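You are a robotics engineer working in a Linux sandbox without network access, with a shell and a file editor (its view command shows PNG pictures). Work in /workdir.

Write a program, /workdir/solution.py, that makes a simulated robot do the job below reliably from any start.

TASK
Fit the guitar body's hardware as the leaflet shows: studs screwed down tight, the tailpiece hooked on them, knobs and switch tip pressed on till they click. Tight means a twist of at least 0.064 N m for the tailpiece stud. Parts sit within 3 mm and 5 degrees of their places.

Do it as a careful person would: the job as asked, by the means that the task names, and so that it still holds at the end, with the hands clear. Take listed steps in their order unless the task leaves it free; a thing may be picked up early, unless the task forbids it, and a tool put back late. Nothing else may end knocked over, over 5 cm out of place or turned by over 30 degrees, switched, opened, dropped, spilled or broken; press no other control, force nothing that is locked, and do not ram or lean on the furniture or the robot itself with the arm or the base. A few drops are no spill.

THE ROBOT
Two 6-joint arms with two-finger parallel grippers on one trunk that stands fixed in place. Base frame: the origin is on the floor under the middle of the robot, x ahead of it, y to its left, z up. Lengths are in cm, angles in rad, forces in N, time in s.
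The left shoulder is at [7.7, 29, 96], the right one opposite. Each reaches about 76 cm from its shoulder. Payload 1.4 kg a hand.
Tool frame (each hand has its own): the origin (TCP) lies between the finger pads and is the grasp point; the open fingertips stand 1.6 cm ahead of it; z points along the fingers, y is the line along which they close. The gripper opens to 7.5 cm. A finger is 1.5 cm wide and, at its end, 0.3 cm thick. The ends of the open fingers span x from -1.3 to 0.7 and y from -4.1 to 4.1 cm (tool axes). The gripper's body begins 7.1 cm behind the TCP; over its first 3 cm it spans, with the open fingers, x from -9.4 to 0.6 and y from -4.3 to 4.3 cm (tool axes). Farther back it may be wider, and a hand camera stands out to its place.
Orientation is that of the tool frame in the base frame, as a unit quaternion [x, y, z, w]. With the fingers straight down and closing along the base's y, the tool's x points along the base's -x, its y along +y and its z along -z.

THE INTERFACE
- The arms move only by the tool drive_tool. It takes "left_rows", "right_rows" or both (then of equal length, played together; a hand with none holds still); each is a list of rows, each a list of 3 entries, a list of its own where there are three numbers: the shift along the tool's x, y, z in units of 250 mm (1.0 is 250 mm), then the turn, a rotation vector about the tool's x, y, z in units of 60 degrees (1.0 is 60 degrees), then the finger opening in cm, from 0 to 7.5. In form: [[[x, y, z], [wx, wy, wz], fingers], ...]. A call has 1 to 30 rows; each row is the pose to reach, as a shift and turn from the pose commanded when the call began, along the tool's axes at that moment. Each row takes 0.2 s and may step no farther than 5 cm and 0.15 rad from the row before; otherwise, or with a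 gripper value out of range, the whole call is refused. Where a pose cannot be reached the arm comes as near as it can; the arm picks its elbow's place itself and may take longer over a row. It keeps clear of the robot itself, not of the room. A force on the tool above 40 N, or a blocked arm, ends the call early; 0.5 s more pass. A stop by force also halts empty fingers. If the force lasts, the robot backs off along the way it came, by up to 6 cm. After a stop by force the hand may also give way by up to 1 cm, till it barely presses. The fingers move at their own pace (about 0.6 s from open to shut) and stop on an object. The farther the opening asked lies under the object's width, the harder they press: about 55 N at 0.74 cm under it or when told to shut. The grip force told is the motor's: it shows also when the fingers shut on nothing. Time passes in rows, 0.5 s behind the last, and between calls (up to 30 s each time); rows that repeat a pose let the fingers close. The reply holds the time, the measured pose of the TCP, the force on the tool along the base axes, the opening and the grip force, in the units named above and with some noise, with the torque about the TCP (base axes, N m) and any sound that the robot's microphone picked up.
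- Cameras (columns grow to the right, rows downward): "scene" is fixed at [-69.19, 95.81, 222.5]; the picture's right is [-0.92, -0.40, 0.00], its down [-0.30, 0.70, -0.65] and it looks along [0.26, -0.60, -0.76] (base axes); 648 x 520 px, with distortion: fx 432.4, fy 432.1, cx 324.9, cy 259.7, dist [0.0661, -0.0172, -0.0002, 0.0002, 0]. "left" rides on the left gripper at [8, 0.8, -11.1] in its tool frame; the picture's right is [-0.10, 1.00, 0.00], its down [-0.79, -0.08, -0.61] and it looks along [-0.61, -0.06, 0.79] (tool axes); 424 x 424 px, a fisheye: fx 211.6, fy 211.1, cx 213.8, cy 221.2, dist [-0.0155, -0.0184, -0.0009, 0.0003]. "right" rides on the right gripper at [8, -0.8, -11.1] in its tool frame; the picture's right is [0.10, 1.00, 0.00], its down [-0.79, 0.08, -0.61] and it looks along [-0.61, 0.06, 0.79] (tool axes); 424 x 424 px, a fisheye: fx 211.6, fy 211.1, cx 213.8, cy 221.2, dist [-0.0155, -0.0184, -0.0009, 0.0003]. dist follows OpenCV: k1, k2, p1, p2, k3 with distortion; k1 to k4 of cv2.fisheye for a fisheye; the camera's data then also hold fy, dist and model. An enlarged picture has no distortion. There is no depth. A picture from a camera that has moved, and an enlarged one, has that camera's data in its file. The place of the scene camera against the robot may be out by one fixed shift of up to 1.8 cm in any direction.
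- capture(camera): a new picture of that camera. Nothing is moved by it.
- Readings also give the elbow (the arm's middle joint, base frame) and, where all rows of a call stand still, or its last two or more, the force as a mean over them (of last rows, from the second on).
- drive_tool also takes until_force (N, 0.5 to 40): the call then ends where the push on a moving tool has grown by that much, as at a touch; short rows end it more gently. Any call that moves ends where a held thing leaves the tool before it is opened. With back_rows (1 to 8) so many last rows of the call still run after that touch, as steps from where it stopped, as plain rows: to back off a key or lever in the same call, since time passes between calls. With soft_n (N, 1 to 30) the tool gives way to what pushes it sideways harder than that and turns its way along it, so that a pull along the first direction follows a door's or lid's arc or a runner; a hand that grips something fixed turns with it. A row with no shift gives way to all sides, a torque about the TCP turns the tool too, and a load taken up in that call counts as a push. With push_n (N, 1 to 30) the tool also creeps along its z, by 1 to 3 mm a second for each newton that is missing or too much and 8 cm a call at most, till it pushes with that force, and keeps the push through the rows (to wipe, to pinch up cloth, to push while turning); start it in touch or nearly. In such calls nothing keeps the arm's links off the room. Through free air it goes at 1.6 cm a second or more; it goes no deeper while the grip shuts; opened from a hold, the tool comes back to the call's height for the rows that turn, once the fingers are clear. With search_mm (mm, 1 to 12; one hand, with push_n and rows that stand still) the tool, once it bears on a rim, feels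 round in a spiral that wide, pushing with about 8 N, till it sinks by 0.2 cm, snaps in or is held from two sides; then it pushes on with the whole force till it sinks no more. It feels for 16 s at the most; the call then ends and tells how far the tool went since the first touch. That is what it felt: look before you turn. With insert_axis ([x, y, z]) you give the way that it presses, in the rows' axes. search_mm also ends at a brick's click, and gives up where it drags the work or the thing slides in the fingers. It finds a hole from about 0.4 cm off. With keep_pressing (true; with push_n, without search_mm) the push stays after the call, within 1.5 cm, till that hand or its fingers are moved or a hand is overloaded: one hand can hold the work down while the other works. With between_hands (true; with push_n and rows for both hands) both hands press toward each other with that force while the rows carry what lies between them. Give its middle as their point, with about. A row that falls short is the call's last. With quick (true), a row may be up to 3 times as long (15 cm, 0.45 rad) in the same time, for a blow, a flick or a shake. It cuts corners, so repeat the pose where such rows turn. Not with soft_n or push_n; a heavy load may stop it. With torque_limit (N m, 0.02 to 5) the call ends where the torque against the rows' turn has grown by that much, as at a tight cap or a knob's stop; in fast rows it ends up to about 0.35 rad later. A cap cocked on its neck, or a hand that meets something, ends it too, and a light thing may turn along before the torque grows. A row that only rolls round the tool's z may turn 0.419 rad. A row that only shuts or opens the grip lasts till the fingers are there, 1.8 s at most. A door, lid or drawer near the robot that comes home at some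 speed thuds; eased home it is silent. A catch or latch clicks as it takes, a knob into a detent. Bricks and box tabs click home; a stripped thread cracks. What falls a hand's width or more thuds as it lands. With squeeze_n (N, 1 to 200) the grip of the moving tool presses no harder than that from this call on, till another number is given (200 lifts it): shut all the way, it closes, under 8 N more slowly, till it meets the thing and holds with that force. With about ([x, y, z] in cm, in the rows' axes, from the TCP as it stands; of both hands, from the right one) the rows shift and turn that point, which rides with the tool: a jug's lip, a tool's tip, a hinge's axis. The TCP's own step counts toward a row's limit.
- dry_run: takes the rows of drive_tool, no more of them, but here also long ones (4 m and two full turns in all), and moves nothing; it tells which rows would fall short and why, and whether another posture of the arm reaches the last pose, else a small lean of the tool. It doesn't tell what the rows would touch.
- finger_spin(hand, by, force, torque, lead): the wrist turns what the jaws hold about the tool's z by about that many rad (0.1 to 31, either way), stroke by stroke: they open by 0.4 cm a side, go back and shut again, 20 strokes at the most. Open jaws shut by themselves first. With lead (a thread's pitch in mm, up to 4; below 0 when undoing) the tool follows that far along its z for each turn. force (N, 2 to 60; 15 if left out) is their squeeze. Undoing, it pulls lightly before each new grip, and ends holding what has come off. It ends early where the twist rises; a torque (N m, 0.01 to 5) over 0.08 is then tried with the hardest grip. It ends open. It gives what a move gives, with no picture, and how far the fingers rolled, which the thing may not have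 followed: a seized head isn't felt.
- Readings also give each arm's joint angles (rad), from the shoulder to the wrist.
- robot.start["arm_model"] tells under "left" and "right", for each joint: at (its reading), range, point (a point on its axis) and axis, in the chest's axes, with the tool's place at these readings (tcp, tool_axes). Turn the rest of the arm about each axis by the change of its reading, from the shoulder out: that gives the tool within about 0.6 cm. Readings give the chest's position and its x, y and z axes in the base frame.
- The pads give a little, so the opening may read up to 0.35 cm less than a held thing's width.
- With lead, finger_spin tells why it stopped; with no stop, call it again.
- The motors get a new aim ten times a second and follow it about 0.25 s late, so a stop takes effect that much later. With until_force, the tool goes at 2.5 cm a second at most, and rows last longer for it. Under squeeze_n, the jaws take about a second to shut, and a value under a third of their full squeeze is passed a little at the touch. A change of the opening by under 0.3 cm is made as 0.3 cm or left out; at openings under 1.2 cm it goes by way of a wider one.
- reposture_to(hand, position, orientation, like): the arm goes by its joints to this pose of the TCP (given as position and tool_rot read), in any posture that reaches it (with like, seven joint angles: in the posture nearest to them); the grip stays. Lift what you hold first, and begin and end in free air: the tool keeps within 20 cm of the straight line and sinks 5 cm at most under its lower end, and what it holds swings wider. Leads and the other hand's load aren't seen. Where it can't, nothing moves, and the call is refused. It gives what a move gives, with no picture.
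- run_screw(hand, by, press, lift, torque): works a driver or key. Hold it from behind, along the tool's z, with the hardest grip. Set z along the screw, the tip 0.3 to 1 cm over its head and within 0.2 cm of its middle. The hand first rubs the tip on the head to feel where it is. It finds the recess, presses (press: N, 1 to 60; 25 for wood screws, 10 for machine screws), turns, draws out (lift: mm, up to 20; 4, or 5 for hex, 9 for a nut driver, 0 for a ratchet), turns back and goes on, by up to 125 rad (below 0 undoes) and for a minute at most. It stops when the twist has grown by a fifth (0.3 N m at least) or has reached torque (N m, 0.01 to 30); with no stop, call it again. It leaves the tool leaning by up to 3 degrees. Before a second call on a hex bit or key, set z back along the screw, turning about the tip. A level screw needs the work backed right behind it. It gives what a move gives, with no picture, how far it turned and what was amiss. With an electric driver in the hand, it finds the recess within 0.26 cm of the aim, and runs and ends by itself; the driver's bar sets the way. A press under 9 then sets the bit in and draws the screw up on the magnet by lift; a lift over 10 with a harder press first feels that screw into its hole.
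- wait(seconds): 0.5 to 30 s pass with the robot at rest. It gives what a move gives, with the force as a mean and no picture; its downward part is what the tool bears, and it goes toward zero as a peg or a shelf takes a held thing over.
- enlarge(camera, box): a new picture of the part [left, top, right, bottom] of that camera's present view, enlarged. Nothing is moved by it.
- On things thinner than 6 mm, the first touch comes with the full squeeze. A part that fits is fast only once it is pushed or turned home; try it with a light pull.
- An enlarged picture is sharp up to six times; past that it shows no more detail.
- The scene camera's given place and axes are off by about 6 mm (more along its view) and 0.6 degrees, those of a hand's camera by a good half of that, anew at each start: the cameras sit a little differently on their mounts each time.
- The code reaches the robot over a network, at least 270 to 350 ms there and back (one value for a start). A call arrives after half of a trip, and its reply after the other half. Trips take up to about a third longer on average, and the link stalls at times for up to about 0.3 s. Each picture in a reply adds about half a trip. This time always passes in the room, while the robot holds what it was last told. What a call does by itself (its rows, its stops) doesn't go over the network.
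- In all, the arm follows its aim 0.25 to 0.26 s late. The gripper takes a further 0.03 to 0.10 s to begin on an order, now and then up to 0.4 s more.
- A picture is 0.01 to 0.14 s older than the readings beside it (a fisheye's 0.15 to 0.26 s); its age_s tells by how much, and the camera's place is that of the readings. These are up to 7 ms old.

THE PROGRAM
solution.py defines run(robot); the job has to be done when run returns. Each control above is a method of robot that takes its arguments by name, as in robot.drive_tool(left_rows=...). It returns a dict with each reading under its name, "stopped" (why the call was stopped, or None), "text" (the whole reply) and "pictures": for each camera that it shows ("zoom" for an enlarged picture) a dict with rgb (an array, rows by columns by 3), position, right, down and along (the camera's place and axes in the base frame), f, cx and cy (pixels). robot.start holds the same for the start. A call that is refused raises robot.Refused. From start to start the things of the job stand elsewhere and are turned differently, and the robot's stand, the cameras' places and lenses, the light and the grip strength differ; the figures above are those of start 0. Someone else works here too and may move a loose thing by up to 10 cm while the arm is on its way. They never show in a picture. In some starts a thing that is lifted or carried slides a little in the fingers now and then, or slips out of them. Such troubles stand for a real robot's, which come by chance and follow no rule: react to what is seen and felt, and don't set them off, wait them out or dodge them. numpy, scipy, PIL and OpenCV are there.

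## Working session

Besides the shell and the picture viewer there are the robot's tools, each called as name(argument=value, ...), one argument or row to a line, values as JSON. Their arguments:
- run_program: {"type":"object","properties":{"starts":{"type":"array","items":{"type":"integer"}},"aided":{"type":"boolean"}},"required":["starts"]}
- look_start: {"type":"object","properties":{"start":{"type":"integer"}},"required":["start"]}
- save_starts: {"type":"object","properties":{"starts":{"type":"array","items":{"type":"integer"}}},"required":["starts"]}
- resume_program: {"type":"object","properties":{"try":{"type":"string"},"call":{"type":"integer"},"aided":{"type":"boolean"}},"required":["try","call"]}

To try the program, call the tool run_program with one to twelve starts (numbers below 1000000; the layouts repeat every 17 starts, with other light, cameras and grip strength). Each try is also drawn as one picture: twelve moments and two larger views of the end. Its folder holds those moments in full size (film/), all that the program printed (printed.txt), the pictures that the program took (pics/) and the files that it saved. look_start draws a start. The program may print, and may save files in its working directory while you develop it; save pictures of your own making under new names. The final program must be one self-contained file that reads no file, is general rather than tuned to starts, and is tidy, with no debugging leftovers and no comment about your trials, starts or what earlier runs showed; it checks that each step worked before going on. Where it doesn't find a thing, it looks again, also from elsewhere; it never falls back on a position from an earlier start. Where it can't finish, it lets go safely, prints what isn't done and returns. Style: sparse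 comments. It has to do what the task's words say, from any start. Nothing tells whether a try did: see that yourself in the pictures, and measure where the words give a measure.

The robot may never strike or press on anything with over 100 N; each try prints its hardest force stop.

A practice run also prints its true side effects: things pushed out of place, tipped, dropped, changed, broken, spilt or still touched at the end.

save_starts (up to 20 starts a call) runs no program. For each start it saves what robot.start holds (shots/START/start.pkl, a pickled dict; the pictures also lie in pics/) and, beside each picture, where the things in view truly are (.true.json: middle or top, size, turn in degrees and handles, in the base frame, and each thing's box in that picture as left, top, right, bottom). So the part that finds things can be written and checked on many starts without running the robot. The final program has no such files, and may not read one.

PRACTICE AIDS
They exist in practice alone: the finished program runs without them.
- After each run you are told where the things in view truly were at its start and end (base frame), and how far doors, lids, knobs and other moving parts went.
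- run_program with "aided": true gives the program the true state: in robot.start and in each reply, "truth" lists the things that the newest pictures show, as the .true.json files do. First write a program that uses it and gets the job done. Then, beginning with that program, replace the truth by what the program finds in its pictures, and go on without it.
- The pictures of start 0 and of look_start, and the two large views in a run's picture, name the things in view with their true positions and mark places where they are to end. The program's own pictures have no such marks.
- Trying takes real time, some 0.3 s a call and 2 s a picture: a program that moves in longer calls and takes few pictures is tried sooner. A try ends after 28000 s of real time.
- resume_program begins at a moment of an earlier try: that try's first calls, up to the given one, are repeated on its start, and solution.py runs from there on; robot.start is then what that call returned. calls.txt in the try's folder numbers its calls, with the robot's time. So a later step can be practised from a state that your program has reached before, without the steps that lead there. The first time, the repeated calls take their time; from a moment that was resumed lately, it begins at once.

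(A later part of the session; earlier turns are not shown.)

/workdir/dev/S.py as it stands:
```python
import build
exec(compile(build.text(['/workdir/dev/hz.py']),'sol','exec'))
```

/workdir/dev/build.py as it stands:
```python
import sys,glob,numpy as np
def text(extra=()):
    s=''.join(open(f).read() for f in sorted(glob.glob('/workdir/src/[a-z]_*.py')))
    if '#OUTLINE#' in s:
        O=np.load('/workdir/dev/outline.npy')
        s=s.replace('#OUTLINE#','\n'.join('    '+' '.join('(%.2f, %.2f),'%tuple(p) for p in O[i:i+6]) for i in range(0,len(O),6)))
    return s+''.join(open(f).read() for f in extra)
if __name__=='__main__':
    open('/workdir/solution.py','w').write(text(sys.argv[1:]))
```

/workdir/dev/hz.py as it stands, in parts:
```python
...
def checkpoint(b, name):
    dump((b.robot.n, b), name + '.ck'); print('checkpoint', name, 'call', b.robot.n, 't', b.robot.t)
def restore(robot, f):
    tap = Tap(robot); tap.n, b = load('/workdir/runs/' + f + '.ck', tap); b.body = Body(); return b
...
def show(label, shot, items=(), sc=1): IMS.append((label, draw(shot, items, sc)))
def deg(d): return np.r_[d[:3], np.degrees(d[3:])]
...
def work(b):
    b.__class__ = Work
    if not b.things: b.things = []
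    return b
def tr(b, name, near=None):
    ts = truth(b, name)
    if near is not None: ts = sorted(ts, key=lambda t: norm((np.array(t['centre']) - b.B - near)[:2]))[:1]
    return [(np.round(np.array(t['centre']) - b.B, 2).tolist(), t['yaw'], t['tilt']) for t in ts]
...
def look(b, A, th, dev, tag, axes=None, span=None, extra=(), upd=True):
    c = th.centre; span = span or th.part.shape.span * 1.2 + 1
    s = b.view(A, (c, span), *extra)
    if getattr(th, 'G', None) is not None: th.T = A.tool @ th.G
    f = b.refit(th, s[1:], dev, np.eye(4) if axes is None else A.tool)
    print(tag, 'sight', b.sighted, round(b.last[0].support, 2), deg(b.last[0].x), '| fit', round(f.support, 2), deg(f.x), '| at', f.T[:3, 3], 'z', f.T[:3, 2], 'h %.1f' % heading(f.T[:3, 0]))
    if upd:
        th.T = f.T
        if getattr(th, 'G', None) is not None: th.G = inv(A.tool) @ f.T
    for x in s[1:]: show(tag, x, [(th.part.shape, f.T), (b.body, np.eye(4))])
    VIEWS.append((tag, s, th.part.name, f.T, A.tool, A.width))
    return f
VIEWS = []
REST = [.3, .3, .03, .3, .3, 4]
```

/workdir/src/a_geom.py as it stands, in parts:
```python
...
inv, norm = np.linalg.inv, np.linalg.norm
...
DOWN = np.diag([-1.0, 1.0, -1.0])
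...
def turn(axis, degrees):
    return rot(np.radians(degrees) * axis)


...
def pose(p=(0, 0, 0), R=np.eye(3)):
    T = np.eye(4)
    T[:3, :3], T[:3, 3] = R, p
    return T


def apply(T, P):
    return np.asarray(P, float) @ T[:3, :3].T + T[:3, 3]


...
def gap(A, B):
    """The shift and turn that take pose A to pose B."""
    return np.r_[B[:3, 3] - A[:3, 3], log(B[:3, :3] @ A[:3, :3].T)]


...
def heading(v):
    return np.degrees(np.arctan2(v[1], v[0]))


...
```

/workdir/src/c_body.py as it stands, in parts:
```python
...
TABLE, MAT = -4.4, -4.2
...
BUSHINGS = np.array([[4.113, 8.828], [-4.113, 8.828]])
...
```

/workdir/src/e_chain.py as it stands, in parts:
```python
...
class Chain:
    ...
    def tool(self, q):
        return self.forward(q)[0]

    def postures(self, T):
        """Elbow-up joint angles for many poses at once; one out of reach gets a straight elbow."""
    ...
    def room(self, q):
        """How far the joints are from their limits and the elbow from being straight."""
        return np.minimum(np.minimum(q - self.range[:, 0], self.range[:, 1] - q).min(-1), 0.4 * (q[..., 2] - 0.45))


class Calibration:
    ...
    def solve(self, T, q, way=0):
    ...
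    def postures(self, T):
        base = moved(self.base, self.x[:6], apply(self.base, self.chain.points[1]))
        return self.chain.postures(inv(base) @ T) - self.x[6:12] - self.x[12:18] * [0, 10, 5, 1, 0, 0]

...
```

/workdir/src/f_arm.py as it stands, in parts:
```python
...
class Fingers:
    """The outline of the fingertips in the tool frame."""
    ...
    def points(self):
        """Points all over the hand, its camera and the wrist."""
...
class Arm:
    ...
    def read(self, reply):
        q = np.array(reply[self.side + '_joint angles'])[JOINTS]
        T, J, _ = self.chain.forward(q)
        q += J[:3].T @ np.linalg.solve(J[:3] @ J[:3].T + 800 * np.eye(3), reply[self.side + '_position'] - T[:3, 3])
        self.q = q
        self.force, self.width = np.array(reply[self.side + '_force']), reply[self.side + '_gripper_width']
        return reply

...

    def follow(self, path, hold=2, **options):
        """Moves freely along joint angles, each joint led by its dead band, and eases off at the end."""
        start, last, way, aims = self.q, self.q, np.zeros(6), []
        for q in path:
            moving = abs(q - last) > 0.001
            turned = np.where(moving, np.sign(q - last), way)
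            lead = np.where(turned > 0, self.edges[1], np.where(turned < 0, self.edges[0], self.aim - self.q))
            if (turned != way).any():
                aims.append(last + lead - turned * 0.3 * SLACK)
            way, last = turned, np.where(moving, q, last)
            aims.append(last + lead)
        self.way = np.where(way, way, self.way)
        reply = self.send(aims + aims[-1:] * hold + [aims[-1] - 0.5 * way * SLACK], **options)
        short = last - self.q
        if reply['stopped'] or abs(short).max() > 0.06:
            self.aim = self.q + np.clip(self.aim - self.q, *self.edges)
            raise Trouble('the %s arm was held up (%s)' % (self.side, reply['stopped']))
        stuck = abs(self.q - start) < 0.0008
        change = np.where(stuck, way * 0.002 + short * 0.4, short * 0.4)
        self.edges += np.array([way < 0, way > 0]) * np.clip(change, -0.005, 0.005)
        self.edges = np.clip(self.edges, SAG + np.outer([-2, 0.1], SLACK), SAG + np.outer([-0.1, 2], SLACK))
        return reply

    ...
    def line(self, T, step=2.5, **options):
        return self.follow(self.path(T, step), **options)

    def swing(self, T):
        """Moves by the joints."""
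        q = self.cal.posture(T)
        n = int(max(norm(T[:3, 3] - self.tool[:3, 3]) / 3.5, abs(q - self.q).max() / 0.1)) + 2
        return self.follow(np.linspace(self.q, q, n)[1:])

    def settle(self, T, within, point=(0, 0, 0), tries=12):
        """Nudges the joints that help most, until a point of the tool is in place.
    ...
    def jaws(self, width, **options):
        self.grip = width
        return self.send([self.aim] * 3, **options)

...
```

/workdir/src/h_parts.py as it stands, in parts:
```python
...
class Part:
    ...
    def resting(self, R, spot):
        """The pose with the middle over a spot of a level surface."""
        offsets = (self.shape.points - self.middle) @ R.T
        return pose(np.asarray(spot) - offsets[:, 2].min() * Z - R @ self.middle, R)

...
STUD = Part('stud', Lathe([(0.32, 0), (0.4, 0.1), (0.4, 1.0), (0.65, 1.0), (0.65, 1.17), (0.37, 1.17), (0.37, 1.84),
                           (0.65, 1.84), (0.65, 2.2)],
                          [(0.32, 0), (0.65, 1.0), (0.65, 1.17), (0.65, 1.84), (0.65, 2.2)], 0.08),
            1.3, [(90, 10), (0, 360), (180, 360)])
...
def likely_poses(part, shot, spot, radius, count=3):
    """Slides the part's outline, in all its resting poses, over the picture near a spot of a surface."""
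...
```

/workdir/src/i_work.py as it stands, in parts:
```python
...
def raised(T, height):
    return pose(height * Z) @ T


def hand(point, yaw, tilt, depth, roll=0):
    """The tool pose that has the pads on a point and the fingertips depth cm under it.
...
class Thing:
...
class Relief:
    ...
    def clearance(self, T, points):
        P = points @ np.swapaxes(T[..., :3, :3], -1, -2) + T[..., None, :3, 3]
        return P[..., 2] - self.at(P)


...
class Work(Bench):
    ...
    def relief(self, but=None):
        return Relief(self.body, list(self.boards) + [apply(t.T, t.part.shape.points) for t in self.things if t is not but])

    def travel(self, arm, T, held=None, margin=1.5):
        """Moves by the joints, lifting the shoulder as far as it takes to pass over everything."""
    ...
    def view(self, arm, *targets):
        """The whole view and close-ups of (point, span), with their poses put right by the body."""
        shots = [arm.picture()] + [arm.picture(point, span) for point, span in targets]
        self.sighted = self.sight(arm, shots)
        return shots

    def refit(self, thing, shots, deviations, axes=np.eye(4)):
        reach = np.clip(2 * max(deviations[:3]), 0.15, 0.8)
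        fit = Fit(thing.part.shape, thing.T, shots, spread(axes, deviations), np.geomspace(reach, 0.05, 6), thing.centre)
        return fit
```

View /workdir/runs/016_start1/show0.png

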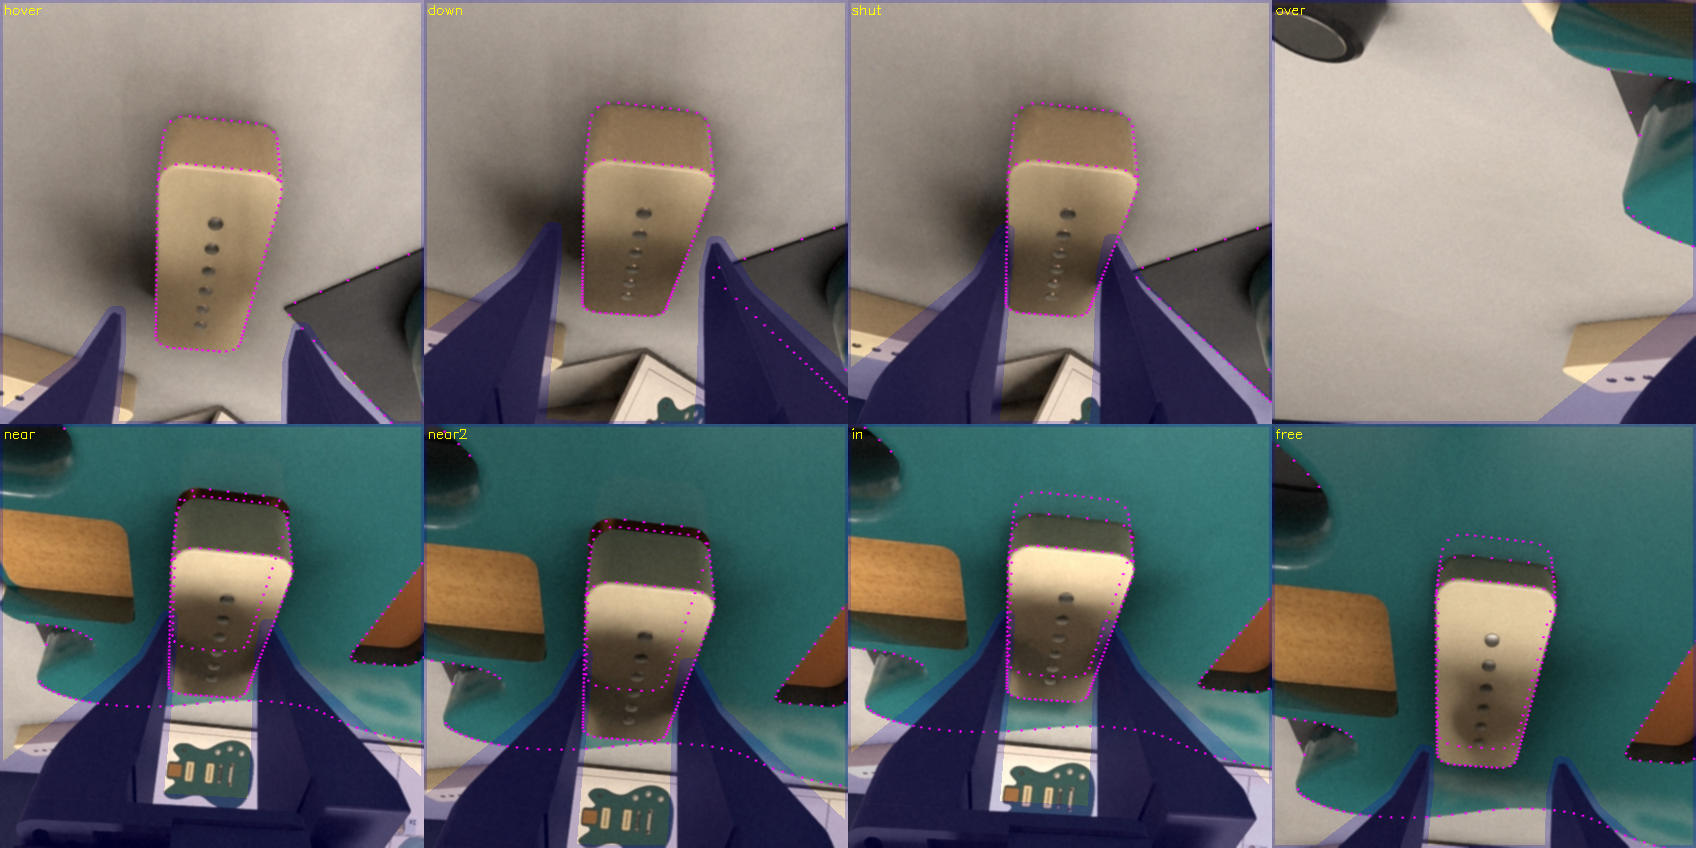

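```bash
cd /workdir; python3 - <<'E'
s=open('dev/hz.py').read()
s=s.replace("""    c = th.centre; span = span""","""    if getattr(th, 'G', None) is not None: th.T = A.tool @ th.G
    c = th.centre; span = span""")
s+='''
def ident(b, A, th, tag, floor, radius=.8):
    c = th.centre; s = b.view(A, (c, th.part.shape.span * 1.2 + 2.5)); res = []
    for sc, T in likely_poses(th.part, s[1], np.r_[c[:2], floor], radius, 8):
        t = Thing(th.part, T); f = b.refit(t, s[1:], [.2, .2, .03, .3, .3, 8]); res.append((f.support, sc, f.T))
    res.sort(key=lambda r: -r[0]); print(tag, b.sighted, [(round(r[0], 2), round(float(r[1]), 2), round(heading(r[2][:3, 2]))) for r in res])
    th.T = res[0][2]; show(tag, s[1], [(th.part.shape, th.T)]); VIEWS.append((tag, s, th.part.name, th.T, A.tool, A.width))
def pick(b, A, th, grip, opening, squeeze, tag, rest=REST):
    A.jaws(opening); b.travel(A, raised(grip(), 2.5)); look(b, A, th, rest, tag + ' hover')
    A.line(raised(grip(), .4)); A.settle(raised(grip(), .2), [.08, .08, .1, .5, .5, 1], [0, 0, 1.5]); look(b, A, th, rest, tag + ' low')
    A.settle(grip(), [.08, .08, .04, .5, .5, 1], [0, 0, 1.5]); print('off', deg(gap(grip(), A.tool)))
    r = A.jaws(0, squeeze_n=squeeze); print('width', A.width, r[A.side + '_grip_force']); look(b, A, th, [.1, .1, .03, 1, 1, 3], tag + ' shut')
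    th.G = inv(A.tool) @ th.T
    A.line(raised(A.tool, 2)); print('G', th.G[:3, 3], th.G[:3, 2])
def put(b, A, th, goal, opening, tag, dev=[.05, .03, .05, .5, 2, .5], within=[.05, .05, .04, .7, .7, 2]):
    b.travel(A, raised(goal, 2) @ inv(th.G), th); look(b, A, th, dev, tag + ' over', 1)
    T = lambda h: raised(goal, h) @ inv(th.G)
    A.line(T(.35)); A.settle(T(.2), [.08, .08, .1, .7, .7, 2], th.G[:3, 3]); look(b, A, th, dev, tag + ' near', 1)
    print(A.settle(T(0), within, th.G[:3, 3]), deg(gap(goal, A.tool @ th.G)))
    if opening:
        A.jaws(opening); th.T = A.tool @ th.G; th.G = None
        A.line(raised(A.tool, 2.5))
'''
open('dev/hz.py','w').write(s)
E
cat > dev/e12.py <<'E'
@guarded
def run(robot):
    b=work(restore(robot,'016_start1/done')); L,R=b.left,b.right
    b.travel(R,pose([-8,-35,14],DOWN))
    th=b.st[1]; A=L
    b.travel(A,hand(th.centre+[1,0,4],-10,-20,0)); ident(b,A,th,'id',TABLE)
    h=heading(th.T[:3,2]); yaw=(h+90+15)%180-90-15; print(h,yaw)
    def grip(): return hand(apply(th.T,[0,0,1.6]),(heading(th.T[:3,2])-yaw+90)%180-90+yaw,-12,.5)
    pick(b,A,th,grip,3.2,20,'pick')
    checkpoint(b,'held')
E
python3 dev/build.py dev/hz.py dev/e12.py; python3 -c "import solution"
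```

```text
(no output)
```

resume_program(
  try="016_start1",
  call=77,
  aided=true,
)

```text
start 1: the program ran to its end; ended at 182 s after 32 calls; force stops 0; side effects: wb stud1 is still touched; picture: runs/017_start1/film.png
truly, at the start (base frame, cm): soapbar pickup middle [63.1, -24.6, 75.1], turned 21.0 degrees; soapbar pickup middle [50.7, -27.2, 75.1], turned 137.0 degrees; tailpiece middle [41.5, 24.1, 77.0], turned -90.0 degrees; bridge middle [41.5, 29.5, 76.9], turned -90.0 degrees; tailpiece stud middle [26.8, 34.4, 74.6], turned -17.0 degrees; tailpiece stud middle [54.8, 18.3, 74.6], turned 78.0 degrees; control knob middle [20.1, -29.7, 75.8], turned -39.0 degrees; control knob middle [30.0, -36.2, 75.4], turned 64.0 degrees; control knob middle [41.1, -28.6, 74.8], turned -173.0 degrees; switch tip middle [40.4, -22.8, 74.4], turned 96.0 degrees; knob board middle [23.4, -29.4, 74.8], turned -89.0 degrees; guitar body middle [34.5, -2.0, 77.3], turned -90.0 degrees; parts board middle [35.0, 27.0, 75.1], turned -90.0 degrees; leaflet middle [69.3, 4.1, 87.3], turned -94.0 degrees
truly, at the end (base frame, cm): soapbar pickup middle [63.1, -24.6, 75.1], turned 21.0 degrees; soapbar pickup middle [34.5, -11.2, 78.3], turned 91.0 degrees; tailpiece middle [41.5, 24.1, 77.0], turned -90.0 degrees; bridge middle [41.5, 29.5, 76.9], turned -90.0 degrees; tailpiece stud middle [26.8, 34.4, 74.6], turned -17.0 degrees; tailpiece stud middle [54.4, 18.4, 75.8], turned -5.0 degrees; control knob middle [20.1, -29.7, 75.8], turned -39.0 degrees; control knob middle [30.0, -36.2, 75.4], turned 64.0 degrees; control knob middle [41.1, -28.6, 74.8], turned -173.0 degrees; knob board middle [23.4, -29.4, 74.8], turned -89.0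 degrees; leaflet middle [69.3, 4.1, 87.3], turned -94.0 degrees; parts board middle [35.0, 27.0, 75.1], turned -90.0 degrees; guitar body middle [34.5, -2.0, 77.3], turned -90.0 degrees; bass ukulele neck middle [24.0, -69.5, 75.4], turned -90.0 degrees; purple power plug middle [33.5, 48.5, 74.6], turned -90.0 degrees; purple power plug middle [33.5, 56.5, 74.6], turned -90.0 degrees
id True [(np.float64(0.46), 0.58, -103), (np.float64(0.45), 0.63, -104), (np.float64(0.45), 0.67, -104), (np.float64(0.34), 0.58, -108), (np.float64(0.32), 0.6, 78), (np.float64(0.32), 0.59, 164), (np.float64(0.32), 0.59, 163), (np.float64(0.23), 0.64, 118)]
-103.48116306493405 -103.48116306493405
pick hover sight True 0.72 [ 0.07  -0.097  0.052 -0.285  0.202 -0.032] | fit 0.47 [-0.11  -0.102 -0.031 -0.068  0.014  1.392] | at [20.584 21.26  -3.769] z [-0.209 -0.978 -0.001] h 63.8
pick low sight True 0.67 [ 0.001 -0.03  -0.027 -0.138 -0.106 -0.111] | fit 0.53 [-0.014 -0.052 -0.008 -0.277  0.058  0.231] | at [20.566 21.209 -3.782] z [-0.205 -0.979  0.004] h -96.7
off [-0.047  0.044  0.076 -0.204  0.095 -0.017]
width 1.2 19.1
pick shut sight True 0.66 [ 0.046 -0.007 -0.04  -0.13   0.015 -0.042] | fit 0.56 [-0.038  0.002 -0.027 -0.645  0.146 -1.204] | at [20.551 21.206 -3.822] z [-0.226 -0.974  0.015] h -102.0
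G [1.774 0.025 1.113] [-0.98  -0.021  0.197]
checkpoint held call 109 t 181.7
```

View /workdir/runs/017_start1/show0.png

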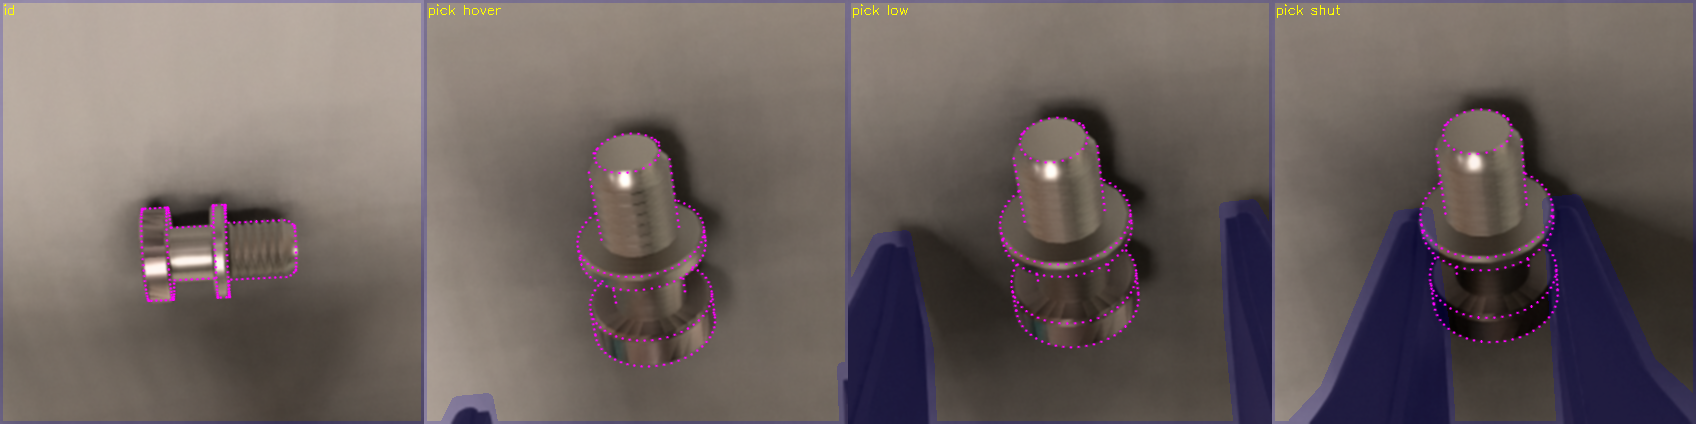

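```bash
cd /workdir; cat > dev/e13.py <<'E'
@guarded
def run(robot):
    b=work(restore(robot,'017_start1/held')); L,R=b.left,b.right
    th=b.st[1]; A=L
    spot=np.array([-2,15,0.])
    for yaw in range(-180,180,20):
        T=hand(spot+[0,0,.65],yaw,42,.55); print(yaw,round(A.chain.room(A.cal.postures(T)),2),round(b.relief().clearance(T,Fingers(3).points()[48*2:]).min(),2),end=' | ')
    yaw=40
    put(b,A,th,STUD.resting(turn(Z,yaw)@turn(Y,90),spot),3,'lay'); look(b,A,th,REST,'laid')
    def grip(): return hand(apply(th.T,[0,0,1.6]),heading(th.T[:3,2]),42,.55)
    pick(b,A,th,grip,3,20,'tilt')
    checkpoint(b,'tilted')
    def upright(p,yaw):
        T=pose(p,turn(Z,yaw)@turn(Y,-48)@DOWN)@th.G
        return pose(p,swing(T[:3,2],Z)@T[:3,:3])
    goal=upright(np.r_[BUSHINGS[0],.25],-30)
    put(b,A,th,goal,0,'ins',within=[.03,.03,.05,.7,.7,3])
    checkpoint(b,'above')
    for z in (.1,0,-.1,-.2,-.4):
        A.line(raised(goal,z-.25)@inv(th.G)); print(z,(A.tool@th.G)[:3,3]-np.r_[BUSHINGS[0],0],A.force)
    look(b,A,th,[.1,.03,.1,.5,2,.5],'in',1)
    A.jaws(3); th.T=A.tool@th.G; th.G=None; look(b,A,th,[.1,.1,.2,3,3,1],'open'); A.line(raised(A.tool,2.5)); look(b,A,th,[.1,.1,.2,3,3,1],'free'); print(tr(b,'stud',th.centre))
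    checkpoint(b,'stands')
E
python3 dev/build.py dev/hz.py dev/e13.py; python3 -c "import solution"
```

```text
(no output)
```

resume_program(
  try="017_start1",
  call=109,
  aided=true,
)

```text
start 1: the program ran to its end; ended at 269 s after 58 calls; force stops 0; side effects: none; picture: runs/018_start1/film.png
truly, at the start (base frame, cm): soapbar pickup middle [63.1, -24.6, 75.1], turned 21.0 degrees; soapbar pickup middle [50.7, -27.2, 75.1], turned 137.0 degrees; tailpiece middle [41.5, 24.1, 77.0], turned -90.0 degrees; bridge middle [41.5, 29.5, 76.9], turned -90.0 degrees; tailpiece stud middle [26.8, 34.4, 74.6], turned -17.0 degrees; tailpiece stud middle [54.8, 18.3, 74.6], turned 78.0 degrees; control knob middle [20.1, -29.7, 75.8], turned -39.0 degrees; control knob middle [30.0, -36.2, 75.4], turned 64.0 degrees; control knob middle [41.1, -28.6, 74.8], turned -173.0 degrees; switch tip middle [40.4, -22.8, 74.4], turned 96.0 degrees; knob board middle [23.4, -29.4, 74.8], turned -89.0 degrees; guitar body middle [34.5, -2.0, 77.3], turned -90.0 degrees; parts board middle [35.0, 27.0, 75.1], turned -90.0 degrees; leaflet middle [69.3, 4.1, 87.3], turned -94.0 degrees
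truly, at the end (base frame, cm): soapbar pickup middle [63.1, -24.6, 75.1], turned 21.0 degrees; soapbar pickup middle [34.5, -11.2, 78.3], turned 91.0 degrees; tailpiece middle [41.5, 24.1, 77.0], turned -90.0 degrees; bridge middle [41.5, 29.5, 76.9], turned -90.0 degrees; tailpiece stud middle [26.8, 34.4, 74.6], turned -17.0 degrees; tailpiece stud middle [38.6, 6.8, 79.3], turned 115.0 degrees; control knob middle [20.1, -29.7, 75.8], turned -39.0 degrees; control knob middle [30.0, -36.2, 75.4], turned 64.0 degrees; control knob middle [41.1, -28.6, 74.8], turned -173.0 degrees; guitar body middle [34.5, -2.0, 77.3], turned -90.0 degrees; knob board middle [23.4, -29.4, 74.8], turned -89.0 degrees; parts board middle [35.0, 27.0, 75.1], turned -90.0 degrees; leaflet middle [69.3, 4.1, 87.3], turned -94.0 degrees; bass ukulele neck middle [24.0, -69.5, 75.4], turned -90.0 degrees; purple power plug middle [33.5, 48.5, 74.6], turned -90.0 degrees
-0.071] | fit 0.6 [ 0.05   0.035 -0.065  0.784 -0.898  0.031] | at [-2.888 14.474  2.521] z [0.765 0.644 0.022] h 40.2
lay near sight True 0.64 [ 0.06   0.071  0.002 -0.    -0.043  0.168] | fit 0.64 [ 0.024  0.019 -0.035  0.201 -0.232  0.052] | at [-2.928 14.2    0.741] z [0.767 0.641 0.005] h 18.3
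True [-0.002  0.015 -0.018 -0.268  0.121  1.259]
laid sight True 0.69 [ 0.006 -0.017 -0.023 -0.138 -0.028 -0.051] | fit 0.53 [-0.362  0.209 -0.009  0.192 -0.186  4.763] | at [-3.136 14.451  0.607] z [0.694 0.72  0.   ] h -41.0
tilt hover sight True 0.64 [-0.04  -0.155  0.052 -0.031 -0.135  0.072] | fit 0.58 [-0.047 -0.015 -0.012 -0.098  0.096  0.068] | at [-3.182 14.435  0.598] z [ 0.693  0.72  -0.002] h -91.2
tilt low sight True 0.65 [-0.005 -0.042  0.045 -0.102  0.01   0.008] | fit 0.62 [ 0.017 -0.001  0.011 -0.008  0.008  0.112] | at [-3.164 14.433  0.609] z [ 0.692  0.722 -0.002] h -93.5
off [ 0.041  0.015  0.021  0.149 -0.056  0.349]
width 1.23 18.7
tilt shut sight True 0.66 [-0.012  0.014  0.017 -0.025  0.06   0.007] | fit 0.54 [ 0.07  -0.048  0.03   1.496 -1.421  0.314] | at [-3.089 14.381  0.6  ] z [0.688 0.725 0.034] h 43.0
G [ 0.861 -0.002  2.376] [-0.724 -0.    -0.689]
checkpoint tilted call 142 t 232.1
ins over sight True 0.52 [-0.168  0.03  -0.009  0.26   0.149 -0.115] | fit 0.65 [-0.027  0.015 -0.018  0.696  1.219 -0.003] | at [4.212 8.989 2.076] z [ 0.021 -0.01   1.   ] h -29.8
ins near sight True 0.56 [-0.02   0.006  0.021  0.087 -0.025 -0.105] | fit 0.62 [-0.011  0.002 -0.    -0.02   0.03  -0.   ] | at [4.117 8.81  0.415] z [ 0.002 -0.003  1.   ] h -30.1
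True [ 0.004 -0.017 -0.001  0.365  0.032 -0.471]
checkpoint above call 154 t 252.6
0.1 [ 0.083 -0.075  0.223] [ 1.  -0.4  2. ]
0 [-0.013  0.001 -0.035] [ 1.6 -0.2  1.1]
-0.1 [-0.014  0.015 -0.121] [-0.6  1.5  0.8]
-0.2 [-0.042 -0.012 -0.126] [-2.2  2.2  2.7]
-0.4 [-0.018  0.013 -0.165] [-3.8  4.7  6.6]
in sight True 0.53 [-0.037  0.032 -0.052 -0.07   0.044  0.059] | fit 0.61 [ 0.019 -0.008 -0.01  -0.19  -0.641  0.001] | at [ 4.163  8.799 -0.122] z [-0.012  0.003  1.   ] h -29.9
open sight True 0.49 [ 0.009  0.007  0.012  0.067 -0.002 -0.029] | fit 0.57 [ 0.022 -0.016 -0.057  0.718 -0.043 -0.005] | at [ 4.33   8.69  -0.138] z [-0.02  -0.007  1.   ] h -30.0
free sight True 0.59 [-0.023 -0.007  0.006  0.006 -0.006  0.062] | fit 0.62 [-0.006  0.028 -0.05  -0.48   1.472 -0.001] | at [ 4.295  8.709 -0.188] z [0.006 0.002 1.   ] h -30.0
[([4.1, 8.75, 0.9], 115.0, 0)]
checkpoint stands call 167 t 267.6
```

View /workdir/runs/018_start1/show0.png

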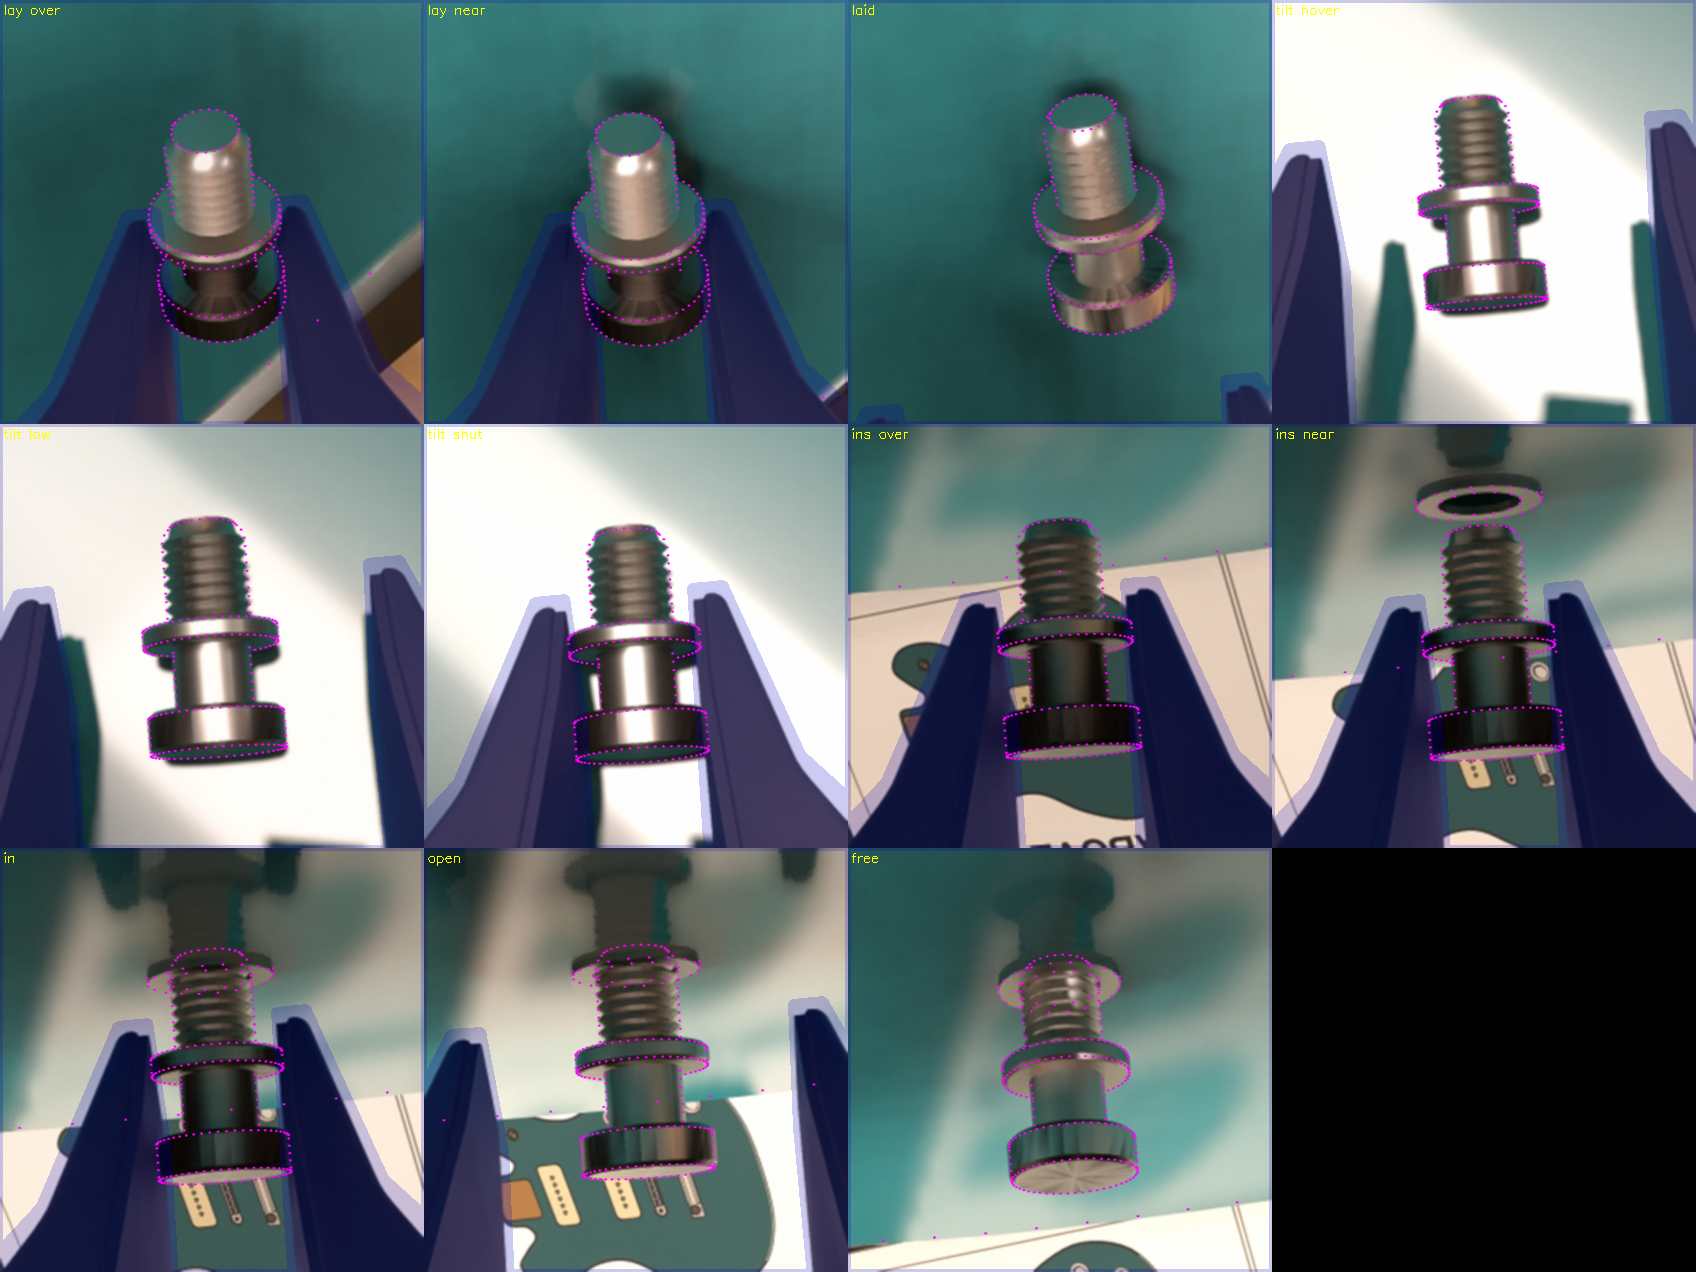

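```bash
cd /workdir; head -c 1200 runs/018_start1/printed.txt
```

```text
-180 -0.22 0.85 | -160 0.3 0.85 | -140 0.69 0.85 | -120 0.56 0.85 | -100 0.37 0.85 | -80 0.15 0.85 | -60 -0.01 0.15 | -40 -0.09 0.85 | -20 -0.07 0.85 | 0 0.04 0.85 | 20 0.22 0.85 | 40 0.47 1.65 | 60 0.61 2.15 | 80 0.65 1.65 | 100 0.16 4.25 | 120 -0.38 4.25 | 140 -0.9 4.25 | 160 -0.75 3.53 | lay over sight True 0.65 [ 0.041 -0.071 -0.001 -0.024  0.037 -0.071] | fit 0.6 [ 0.05   0.035 -0.065  0.784 -0.898  0.031] | at [-2.888 14.474  2.521] z [0.765 0.644 0.022] h 40.2
lay near sight True 0.64 [ 0.06   0.071  0.002 -0.    -0.043  0.168] | fit 0.64 [ 0.024  0.019 -0.035  0.201 -0.232  0.052] | at [-2.928 14.2    0.741] z [0.767 0.641 0.005] h 18.3
True [-0.002  0.015 -0.018 -0.268  0.121  1.259]
laid sight True 0.69 [ 0.006 -0.017 -0.023 -0.138 -0.028 -0.051] | fit 0.53 [-0.362  0.209 -0.009  0.192 -0.186  4.763] | at [-3.136 14.451  0.607] z [0.694 0.72  0.   ] h -41.0
tilt hover sight True 0.64 [-0.04  -0.155  0.052 -0.031 -0.135  0.072] | fit 0.58 [-0.047 -0.015 -0.012 -0.098  0.096  0.068] | at [-3.182 14.435  0.598] z [ 0.693  0.72  -0.002] h -91.2
tilt low sight True 0.65 [-0.005 -0.042  0.045 -0.102  0.01   0.008] | fit 0.62 [ 0.017 -0.001  0.011 -0.008  0.008  0.112] | at [-3.
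```

```bash
cd /workdir; python3 - <<'E'
s=open('src/f_arm.py').read()
s=s.replace("def follow(self, path, hold=2, **options):","def follow(self, path, hold=2, free=True, **options):")
s=s.replace("""        if reply['stopped'] or abs(short).max() > 0.06:""","""        if not free and not reply['stopped']:
            return reply
        if reply['stopped'] or abs(short).max() > 0.06:""")
open('src/f_arm.py','w').write(s)
E
cat > dev/e14.py <<'E'
@guarded
def run(robot):
    b=work(restore(robot,'018_start1/stands')); L,R=b.left,b.right
    th=b.st[1]; A=L; c=BUSHINGS[0]; top=2.0
    th.T=pose(np.r_[c,top-2.2])
    H=lambda yaw,z: hand(np.r_[c,z],yaw,0,.75)
    yaws=np.arange(-180,180,5); ok=yaws[A.chain.room(A.cal.postures(np.array([H(y,2) for y in yaws])))>.1]; print(ok[0],ok[-1])
    hi,lo=ok[-1],ok[-1]-200
    A.jaws(2.6); b.travel(A,raised(H(hi,top),2.5)); b.view(A); A.line(H(hi,top))
    for k in range(13):
        A.settle(H(hi,top),[.15,.15,.1,2,2,5],[0,0,1.5],3)
        look(b,A,th,[.02,.02,.15,.2,.2,1],'s%d'%k); top=th.T[2,3]+2.2; print('   ',tr(b,'stud',th.centre),deg(gap(H(hi,top),A.tool)))
        if k in (0,8): checkpoint(b,'k%d'%k)
        A.jaws(0,squeeze_n=12); w=A.width
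        path=[A.q]
        for y in np.linspace(hi,lo,12): path.append(A.cal.solve(H(y,top-.1-.07*(hi-y)/200),path[-1],A.way))
        r=A.follow(path[1:],free=False); print('    w',w,'lag',(path[-1]-A.q)*1000,r['left_torque'],A.force)
        A.jaws(2.6)
        path=[A.q]
        for y in np.linspace(lo,hi,12): path.append(A.cal.solve(H(y,top-.07),path[-1],A.way))
        A.follow(path[1:]); top-=.07
    A.line(raised(A.tool,3)); look(b,A,th,[.02,.02,.15,.2,.2,1],'end')
    checkpoint(b,'screwed')
E
python3 dev/build.py dev/hz.py dev/e14.py; python3 -c "import solution"
```

```text
(no output)
```

resume_program(
  try="018_start1",
  call=167,
  aided=true,
)

```text
start 1: the program ran to its end; ended at 614 s after 115 calls; force stops 0; side effects: none; picture: runs/019_start1/film.png
truly, at the start (base frame, cm): soapbar pickup middle [63.1, -24.6, 75.1], turned 21.0 degrees; soapbar pickup middle [50.7, -27.2, 75.1], turned 137.0 degrees; tailpiece middle [41.5, 24.1, 77.0], turned -90.0 degrees; bridge middle [41.5, 29.5, 76.9], turned -90.0 degrees; tailpiece stud middle [26.8, 34.4, 74.6], turned -17.0 degrees; tailpiece stud middle [54.8, 18.3, 74.6], turned 78.0 degrees; control knob middle [20.1, -29.7, 75.8], turned -39.0 degrees; control knob middle [30.0, -36.2, 75.4], turned 64.0 degrees; control knob middle [41.1, -28.6, 74.8], turned -173.0 degrees; switch tip middle [40.4, -22.8, 74.4], turned 96.0 degrees; knob board middle [23.4, -29.4, 74.8], turned -89.0 degrees; guitar body middle [34.5, -2.0, 77.3], turned -90.0 degrees; parts board middle [35.0, 27.0, 75.1], turned -90.0 degrees; leaflet middle [69.3, 4.1, 87.3], turned -94.0 degrees
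truly, at the end (base frame, cm): soapbar pickup middle [63.1, -24.6, 75.1], turned 21.0 degrees; soapbar pickup middle [34.5, -11.2, 78.3], turned 91.0 degrees; tailpiece middle [41.5, 24.1, 77.0], turned -90.0 degrees; bridge middle [41.5, 29.5, 76.9], turned -90.0 degrees; tailpiece stud middle [26.8, 34.4, 74.6], turned -17.0 degrees; tailpiece stud middle [38.6, 6.8, 78.6], turned 96.0 degrees; control knob middle [20.1, -29.7, 75.8], turned -39.0 degrees; control knob middle [30.0, -36.2, 75.4], turned 64.0 degrees; control knob middle [41.1, -28.6, 74.8], turned -173.0 degrees; guitar body middle [34.5, -2.0, 77.3], turned -90.0 degrees; knob board middle [23.4, -29.4, 74.8], turned -89.0 degrees; parts board middle [35.0, 27.0, 75.1], turned -90.0 degrees; leaflet middle [69.3, 4.1, 87.3], turned -94.0 degrees; bass ukulele neck middle [24.0, -69.5, 75.4], turned -90.0 degrees; purple power plug middle [33.5, 48.5, 74.6], turned -90.0 degrees
05 -0.019 -0.047  0.071 -0.082 -0.144]
    w 1.2 lag [-0.514  3.587 -1.218 -1.09  -3.235 -7.007] [-0.05, -0.03, 0.05] [ 2.2 -2.6 -1. ]
s7 sight True 0.63 [ 0.026  0.044 -0.018 -0.03  -0.012  0.091] | fit 0.68 [ 0.01   0.008 -0.082  0.099 -0.031  0.003] | at [ 4.15   8.933 -0.75 ] z [-0.005 -0.014  1.   ] h 0.0
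    [([4.1, 8.75, 0.5], 164.0, 0)] [-0.014 -0.049 -0.012  0.151  0.057 -0.193]
    w 1.22 lag [ 1.24   3.354  0.535 -2.284 -1.167 -8.869] [0.07, 0.01, 0.06] [ 2.9 -2.7  0.6]
s8 sight True 0.62 [ 0.009 -0.006  0.03   0.005 -0.019 -0.01 ] | fit 0.7 [-0.005  0.004 -0.068  0.056 -0.104 -0.026] | at [ 4.147  8.938 -0.818] z [-0.007 -0.015  1.   ] h -0.0
    [([4.1, 8.75, 0.4], -35.0, 0)] [-0.016 -0.047 -0.078  0.116  0.025 -0.287]
checkpoint k8 call 241 t 484.8
    w 1.2 lag [-0.36   2.69  -2.31   2.541 -3.179 -8.951] [-0.07, -0.08, 0.06] [ 1.3 -0.9 -0.3]
s9 sight True 0.65 [-0.023 -0.025 -0.003  0.016 -0.016 -0.019] | fit 0.7 [ 0.014 -0.001 -0.094  0.052 -0.028  0.   ] | at [ 4.161  8.938 -0.912] z [-0.008 -0.016  1.   ] h -0.0
    [([4.1, 8.75, 0.3], 125.0, 0)] [ 0.067  0.082 -0.002  0.031  0.046 -0.054]
    w 1.2 lag [-2.057  4.468 -1.584 -0.039 -3.12  -8.899] [-0.06, -0.03, 0.05] [ 1.8 -1.8  0.2]
s10 sight True 0.64 [ 0.012  0.046  0.01  -0.038  0.035  0.168] | fit 0.71 [-0.004 -0.007 -0.057  0.013 -0.029 -0.006] | at [ 4.157  8.932 -0.969] z [-0.008 -0.016  1.   ] h -0.0
    [([4.1, 8.75, 0.3], -74.0, 0)] [ 0.037  0.055  0.001  0.035 -0.098 -0.095]
    w 1.2 lag [ 1.319  4.625 -0.776 -0.705 -3.069 -8.751] [0.01, -0.01, 0.07] [ 3.7 -3.9 -0.7]
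s11 sight True 0.62 [ 0.005  0.038 -0.035  0.043 -0.032  0.062] | fit 0.71 [-0.    -0.014 -0.046 -0.093  0.055  0.001] | at [ 4.156  8.916 -1.015] z [-0.007 -0.014  1.   ] h -0.0
    [([4.1, 8.75, 0.2], 107.0, 0)] [-0.008 -0.002  0.066  0.069 -0.181 -0.231]
    w 1.2 lag [ 1.209  5.767 -1.429 -1.645 -2.921 -8.534] [-0.04, 0.04, 0.07] [ 2.7 -2.8  0.8]
s12 sight True 0.6 [ 0.015 -0.001  0.042 -0.029  0.055 -0.013] | fit 0.73 [-0.015 -0.007  0.019 -0.091  0.032 -0.007] | at [ 4.14   8.907 -0.996] z [-0.007 -0.013  1.   ] h -0.0
    [([4.1, 8.75, 0.2], 105.0, 0)] [-0.032  0.029 -0.13   0.087  0.028 -0.109]
    w 1.2 lag [  0.985  -0.461   3.842  -3.361  -3.169 -12.757] [0.02, -0.08, 0.14] [ 3.5 -3.6  0.4]
end sight True 0.63 [-0.006 -0.084 -0.008  0.041 -0.047 -0.023] | fit 0.65 [-0.005 -0.008 -0.049 -0.047  0.005 -0.005] | at [ 4.135  8.898 -1.045] z [-0.007 -0.012  1.   ] h -0.0
checkpoint screwed call 282 t 613.4
```

```bash
cd /workdir; cut -c1-200 runs/019_start1/printed.txt | sed 's/sight True//'
```

```text
-150 80
s0  0.64 [-0.019  0.015  0.016 -0.026  0.016  0.041] | fit 0.67 [ 0.004  0.023  0.015  0.119 -0.079  0.001] | at [ 4.118  8.853 -0.185] z [-0.001 -0.002  1.   ] h 0.0
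    [([4.1, 8.75, 0.9], 115.0, 0)] [-0.012  0.008 -0.022  0.001 -0.025 -0.327]
checkpoint k0 call 176 t 283.4
    w 1.2 lag [-3.124  5.52  -1.508  1.526  1.237 -9.183] [-0.09, 0.02, 0.06] [ 3.3 -3.8 -0.5]
s1  0.65 [-0.004  0.031 -0.019  0.146  0.009  0.096] | fit 0.67 [ 0.009  0.018 -0.097  0.097 -0.073  0.   ] | at [ 4.129  8.872 -0.282] z [-0.003 -0.004  1.   ] h 0.0
    [([4.1, 8.75, 0.9], -84.0, 0)] [ 0.035 -0.085  0.098 -0.161 -0.312 -0.099]
    w 1.2 lag [-2.428  7.481 -1.761 -2.317 -4.864 -6.905] [-0.03, 0.01, 0.05] [ 2.2 -3.1  0.4]
s2  0.66 [-0.033 -0.056  0.033 -0.094  0.019 -0.053] | fit 0.71 [ 0.     0.01  -0.071  0.124 -0.039  0.005] | at [ 4.13   8.884 -0.354] z [-0.003 -0.006  1.   ] h 0.0
    [([4.1, 8.75, 0.8], 76.0, 0)] [ 0.002 -0.054 -0.054  0.015 -0.142 -0.11 ]
    w 1.2 lag [-0.578  0.434  3.141 -4.909 -3.289 -9.002] [-0.07, -0.1, 0.08] [ 1.7 -1.2 -0.3]
s3  0.64 [ 0.     0.005 -0.008  0.015 -0.028  0.005] | fit 0.71 [ 0.006  0.006 -0.072  0.096 -0.016  0.006] | at [ 4.136  8.892 -0.426] z [-0.004 -0.008  1.   ] h 0.0
    [([4.1, 8.75, 0.7], -123.0, 0)] [-0.073 -0.002 -0.047  0.    -0.01  -0.287]
    w 1.2 lag [-0.101  3.328 -1.29  -0.178 -3.285 -6.944] [-0.06, -0.01, 0.02] [ 2.3 -2.5  0.1]
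s4  0.65 [ 0.006 -0.035 -0.004 -0.032  0.008 -0.048] | fit 0.71 [ 0.003  0.009 -0.097  0.084 -0.03   0.002] | at [ 4.139  8.902 -0.522] z [-0.004 -0.009  1.   ] h 0.0
    [([4.1, 8.75, 0.7], 38.0, 0)] [ 0.041  0.001  0.047 -0.013 -0.215 -0.218]
    w 1.2 lag [-0.457  3.062  2.845 -6.32  -3.087 -9.092] [-0.08, -0.04, 0.07] [ 2.9 -2.9 -1. ]
s5  0.65 [ 0.017  0.022 -0.003 -0.074 -0.024  0.037] | fit 0.71 [-0.003  0.008 -0.068  0.08  -0.022  0.003] | at [ 4.137  8.912 -0.591] z [-0.005 -0.01   1.   ] h 0.0
    [([4.1, 8.75, 0.6], -160.0, 0)] [-0.037 -0.037 -0.003  0.144  0.014 -0.205]
    w 1.2 lag [  1.182   2.109   2.792  -5.352  -2.785 -10.894] [-0.06, -0.01, 0.06] [ 2.5 -3.6  0.1]
s6  0.64 [0.006 0.009 0.015 0.041 0.039 0.011] | fit 0.68 [ 0.002  0.01  -0.078  0.098 -0.014  0.008] | at [ 4.139  8.924 -0.669] z [-0.005 -0.012  1.   ] h 0.0
    [([4.1, 8.75, 0.5], 3.0, 0)] [ 0.005 -0.019 -0.047  0.071 -0.082 -0.144]
    w 1.2 lag [-0.514  3.587 -1.218 -1.09  -3.235 -7.007] [-0.05, -0.03, 0.05] [ 2.2 -2.6 -1. ]
s7  0.63 [ 0.026  0.044 -0.018 -0.03  -0.012  0.091] | fit 0.68 [ 0.01   0.008 -0.082  0.099 -0.031  0.003] | at [ 4.15   8.933 -0.75 ] z [-0.005 -0.014  1.   ] h 0.0
    [([4.1, 8.75, 0.5], 164.0, 0)] [-0.014 -0.049 -0.012  0.151  0.057 -0.193]
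    w 1.22 lag [ 1.24   3.354  0.535 -2.284 -1.167 -8.869] [0.07, 0.01, 0.06] [ 2.9 -2.7  0.6]
s8  0.62 [ 0.009 -0.006  0.03   0.005 -0.019 -0.01 ] | fit 0.7 [-0.005  0.004 -0.068  0.056 -0.104 -0.026] | at [ 4.147  8.938 -0.818] z [-0.007 -0.015  1.   ] h -0.0
    [([4.1, 8.75, 0.4], -35.0, 0)] [-0.016 -0.047 -0.078  0.116  0.025 -0.287]
checkpoint k8 call 241 t 484.8
    w 1.2 lag [-0.36   2.69  -2.31   2.541 -3.179 -8.951] [-0.07, -0.08, 0.06] [ 1.3 -0.9 -0.3]
s9  0.65 [-0.023 -0.025 -0.003  0.016 -0.016 -0.019] | fit 0.7 [ 0.014 -0.001 -0.094  0.052 -0.028  0.   ] | at [ 4.161  8.938 -0.912] z [-0.008 -0.016  1.   ] h -0.0
    [([4.1, 8.75, 0.3], 125.0, 0)] [ 0.067  0.082 -0.002  0.031  0.046 -0.054]
    w 1.2 lag [-2.057  4.468 -1.584 -0.039 -3.12  -8.899] [-0.06, -0.03, 0.05] [ 1.8 -1.8  0.2]
s10  0.64 [ 0.012  0.046  0.01  -0.038  0.035  0.168] | fit 0.71 [-0.004 -0.007 -0.057  0.013 -0.029 -0.006] | at [ 4.157  8.932 -0.969] z [-0.008 -0.016  1.   ] h -0.0
    [([4.1, 8.75, 0.3], -74.0, 0)] [ 0.037  0.055  0.001  0.035 -0.098 -0.095]
    w 1.2 lag [ 1.319  4.625 -0.776 -0.705 -3.069 -8.751] [0.01, -0.01, 0.07] [ 3.7 -3.9 -0.7]
s11  0.62 [ 0.005  0.038 -0.035  0.043 -0.032  0.062] | fit 0.71 [-0.    -0.014 -0.046 -0.093  0.055  0.001] | at [ 4.156  8.916 -1.015] z [-0.007 -0.014  1.   ] h -0.0
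    [([4.1, 8.75, 0.2], 107.0, 0)] [-0.008 -0.002  0.066  0.069 -0.181 -0.231]
    w 1.2 lag [ 1.209  5.767 -1.429 -1.645 -2.921 -8.534] [-0.04, 0.04, 0.07] [ 2.7 -2.8  0.8]
s12  0.6 [ 0.015 -0.001  0.042 -0.029  0.055 -0.013] | fit 0.73 [-0.015 -0.007  0.019 -0.091  0.032 -0.007] | at [ 4.14   8.907 -0.996] z [-0.007 -0.013  1.   ] h -0.0
    [([4.1, 8.75, 0.2], 105.0, 0)] [-0.032  0.029 -0.13   0.087  0.028 -0.109]
    w 1.2 lag [  0.985  -0.461   3.842  -3.361  -3.169 -12.757] [0.02, -0.08, 0.14] [ 3.5 -3.6  0.4]
end  0.63 [-0.006 -0.084 -0.008  0.041 -0.047 -0.023] | fit 0.65 [-0.005 -0.008 -0.049 -0.047  0.005 -0.005] | at [ 4.135  8.898 -1.045] z [-0.007 -0.012  1.   ] h -0.0
checkpoint screwed call 282 t 613.4
```

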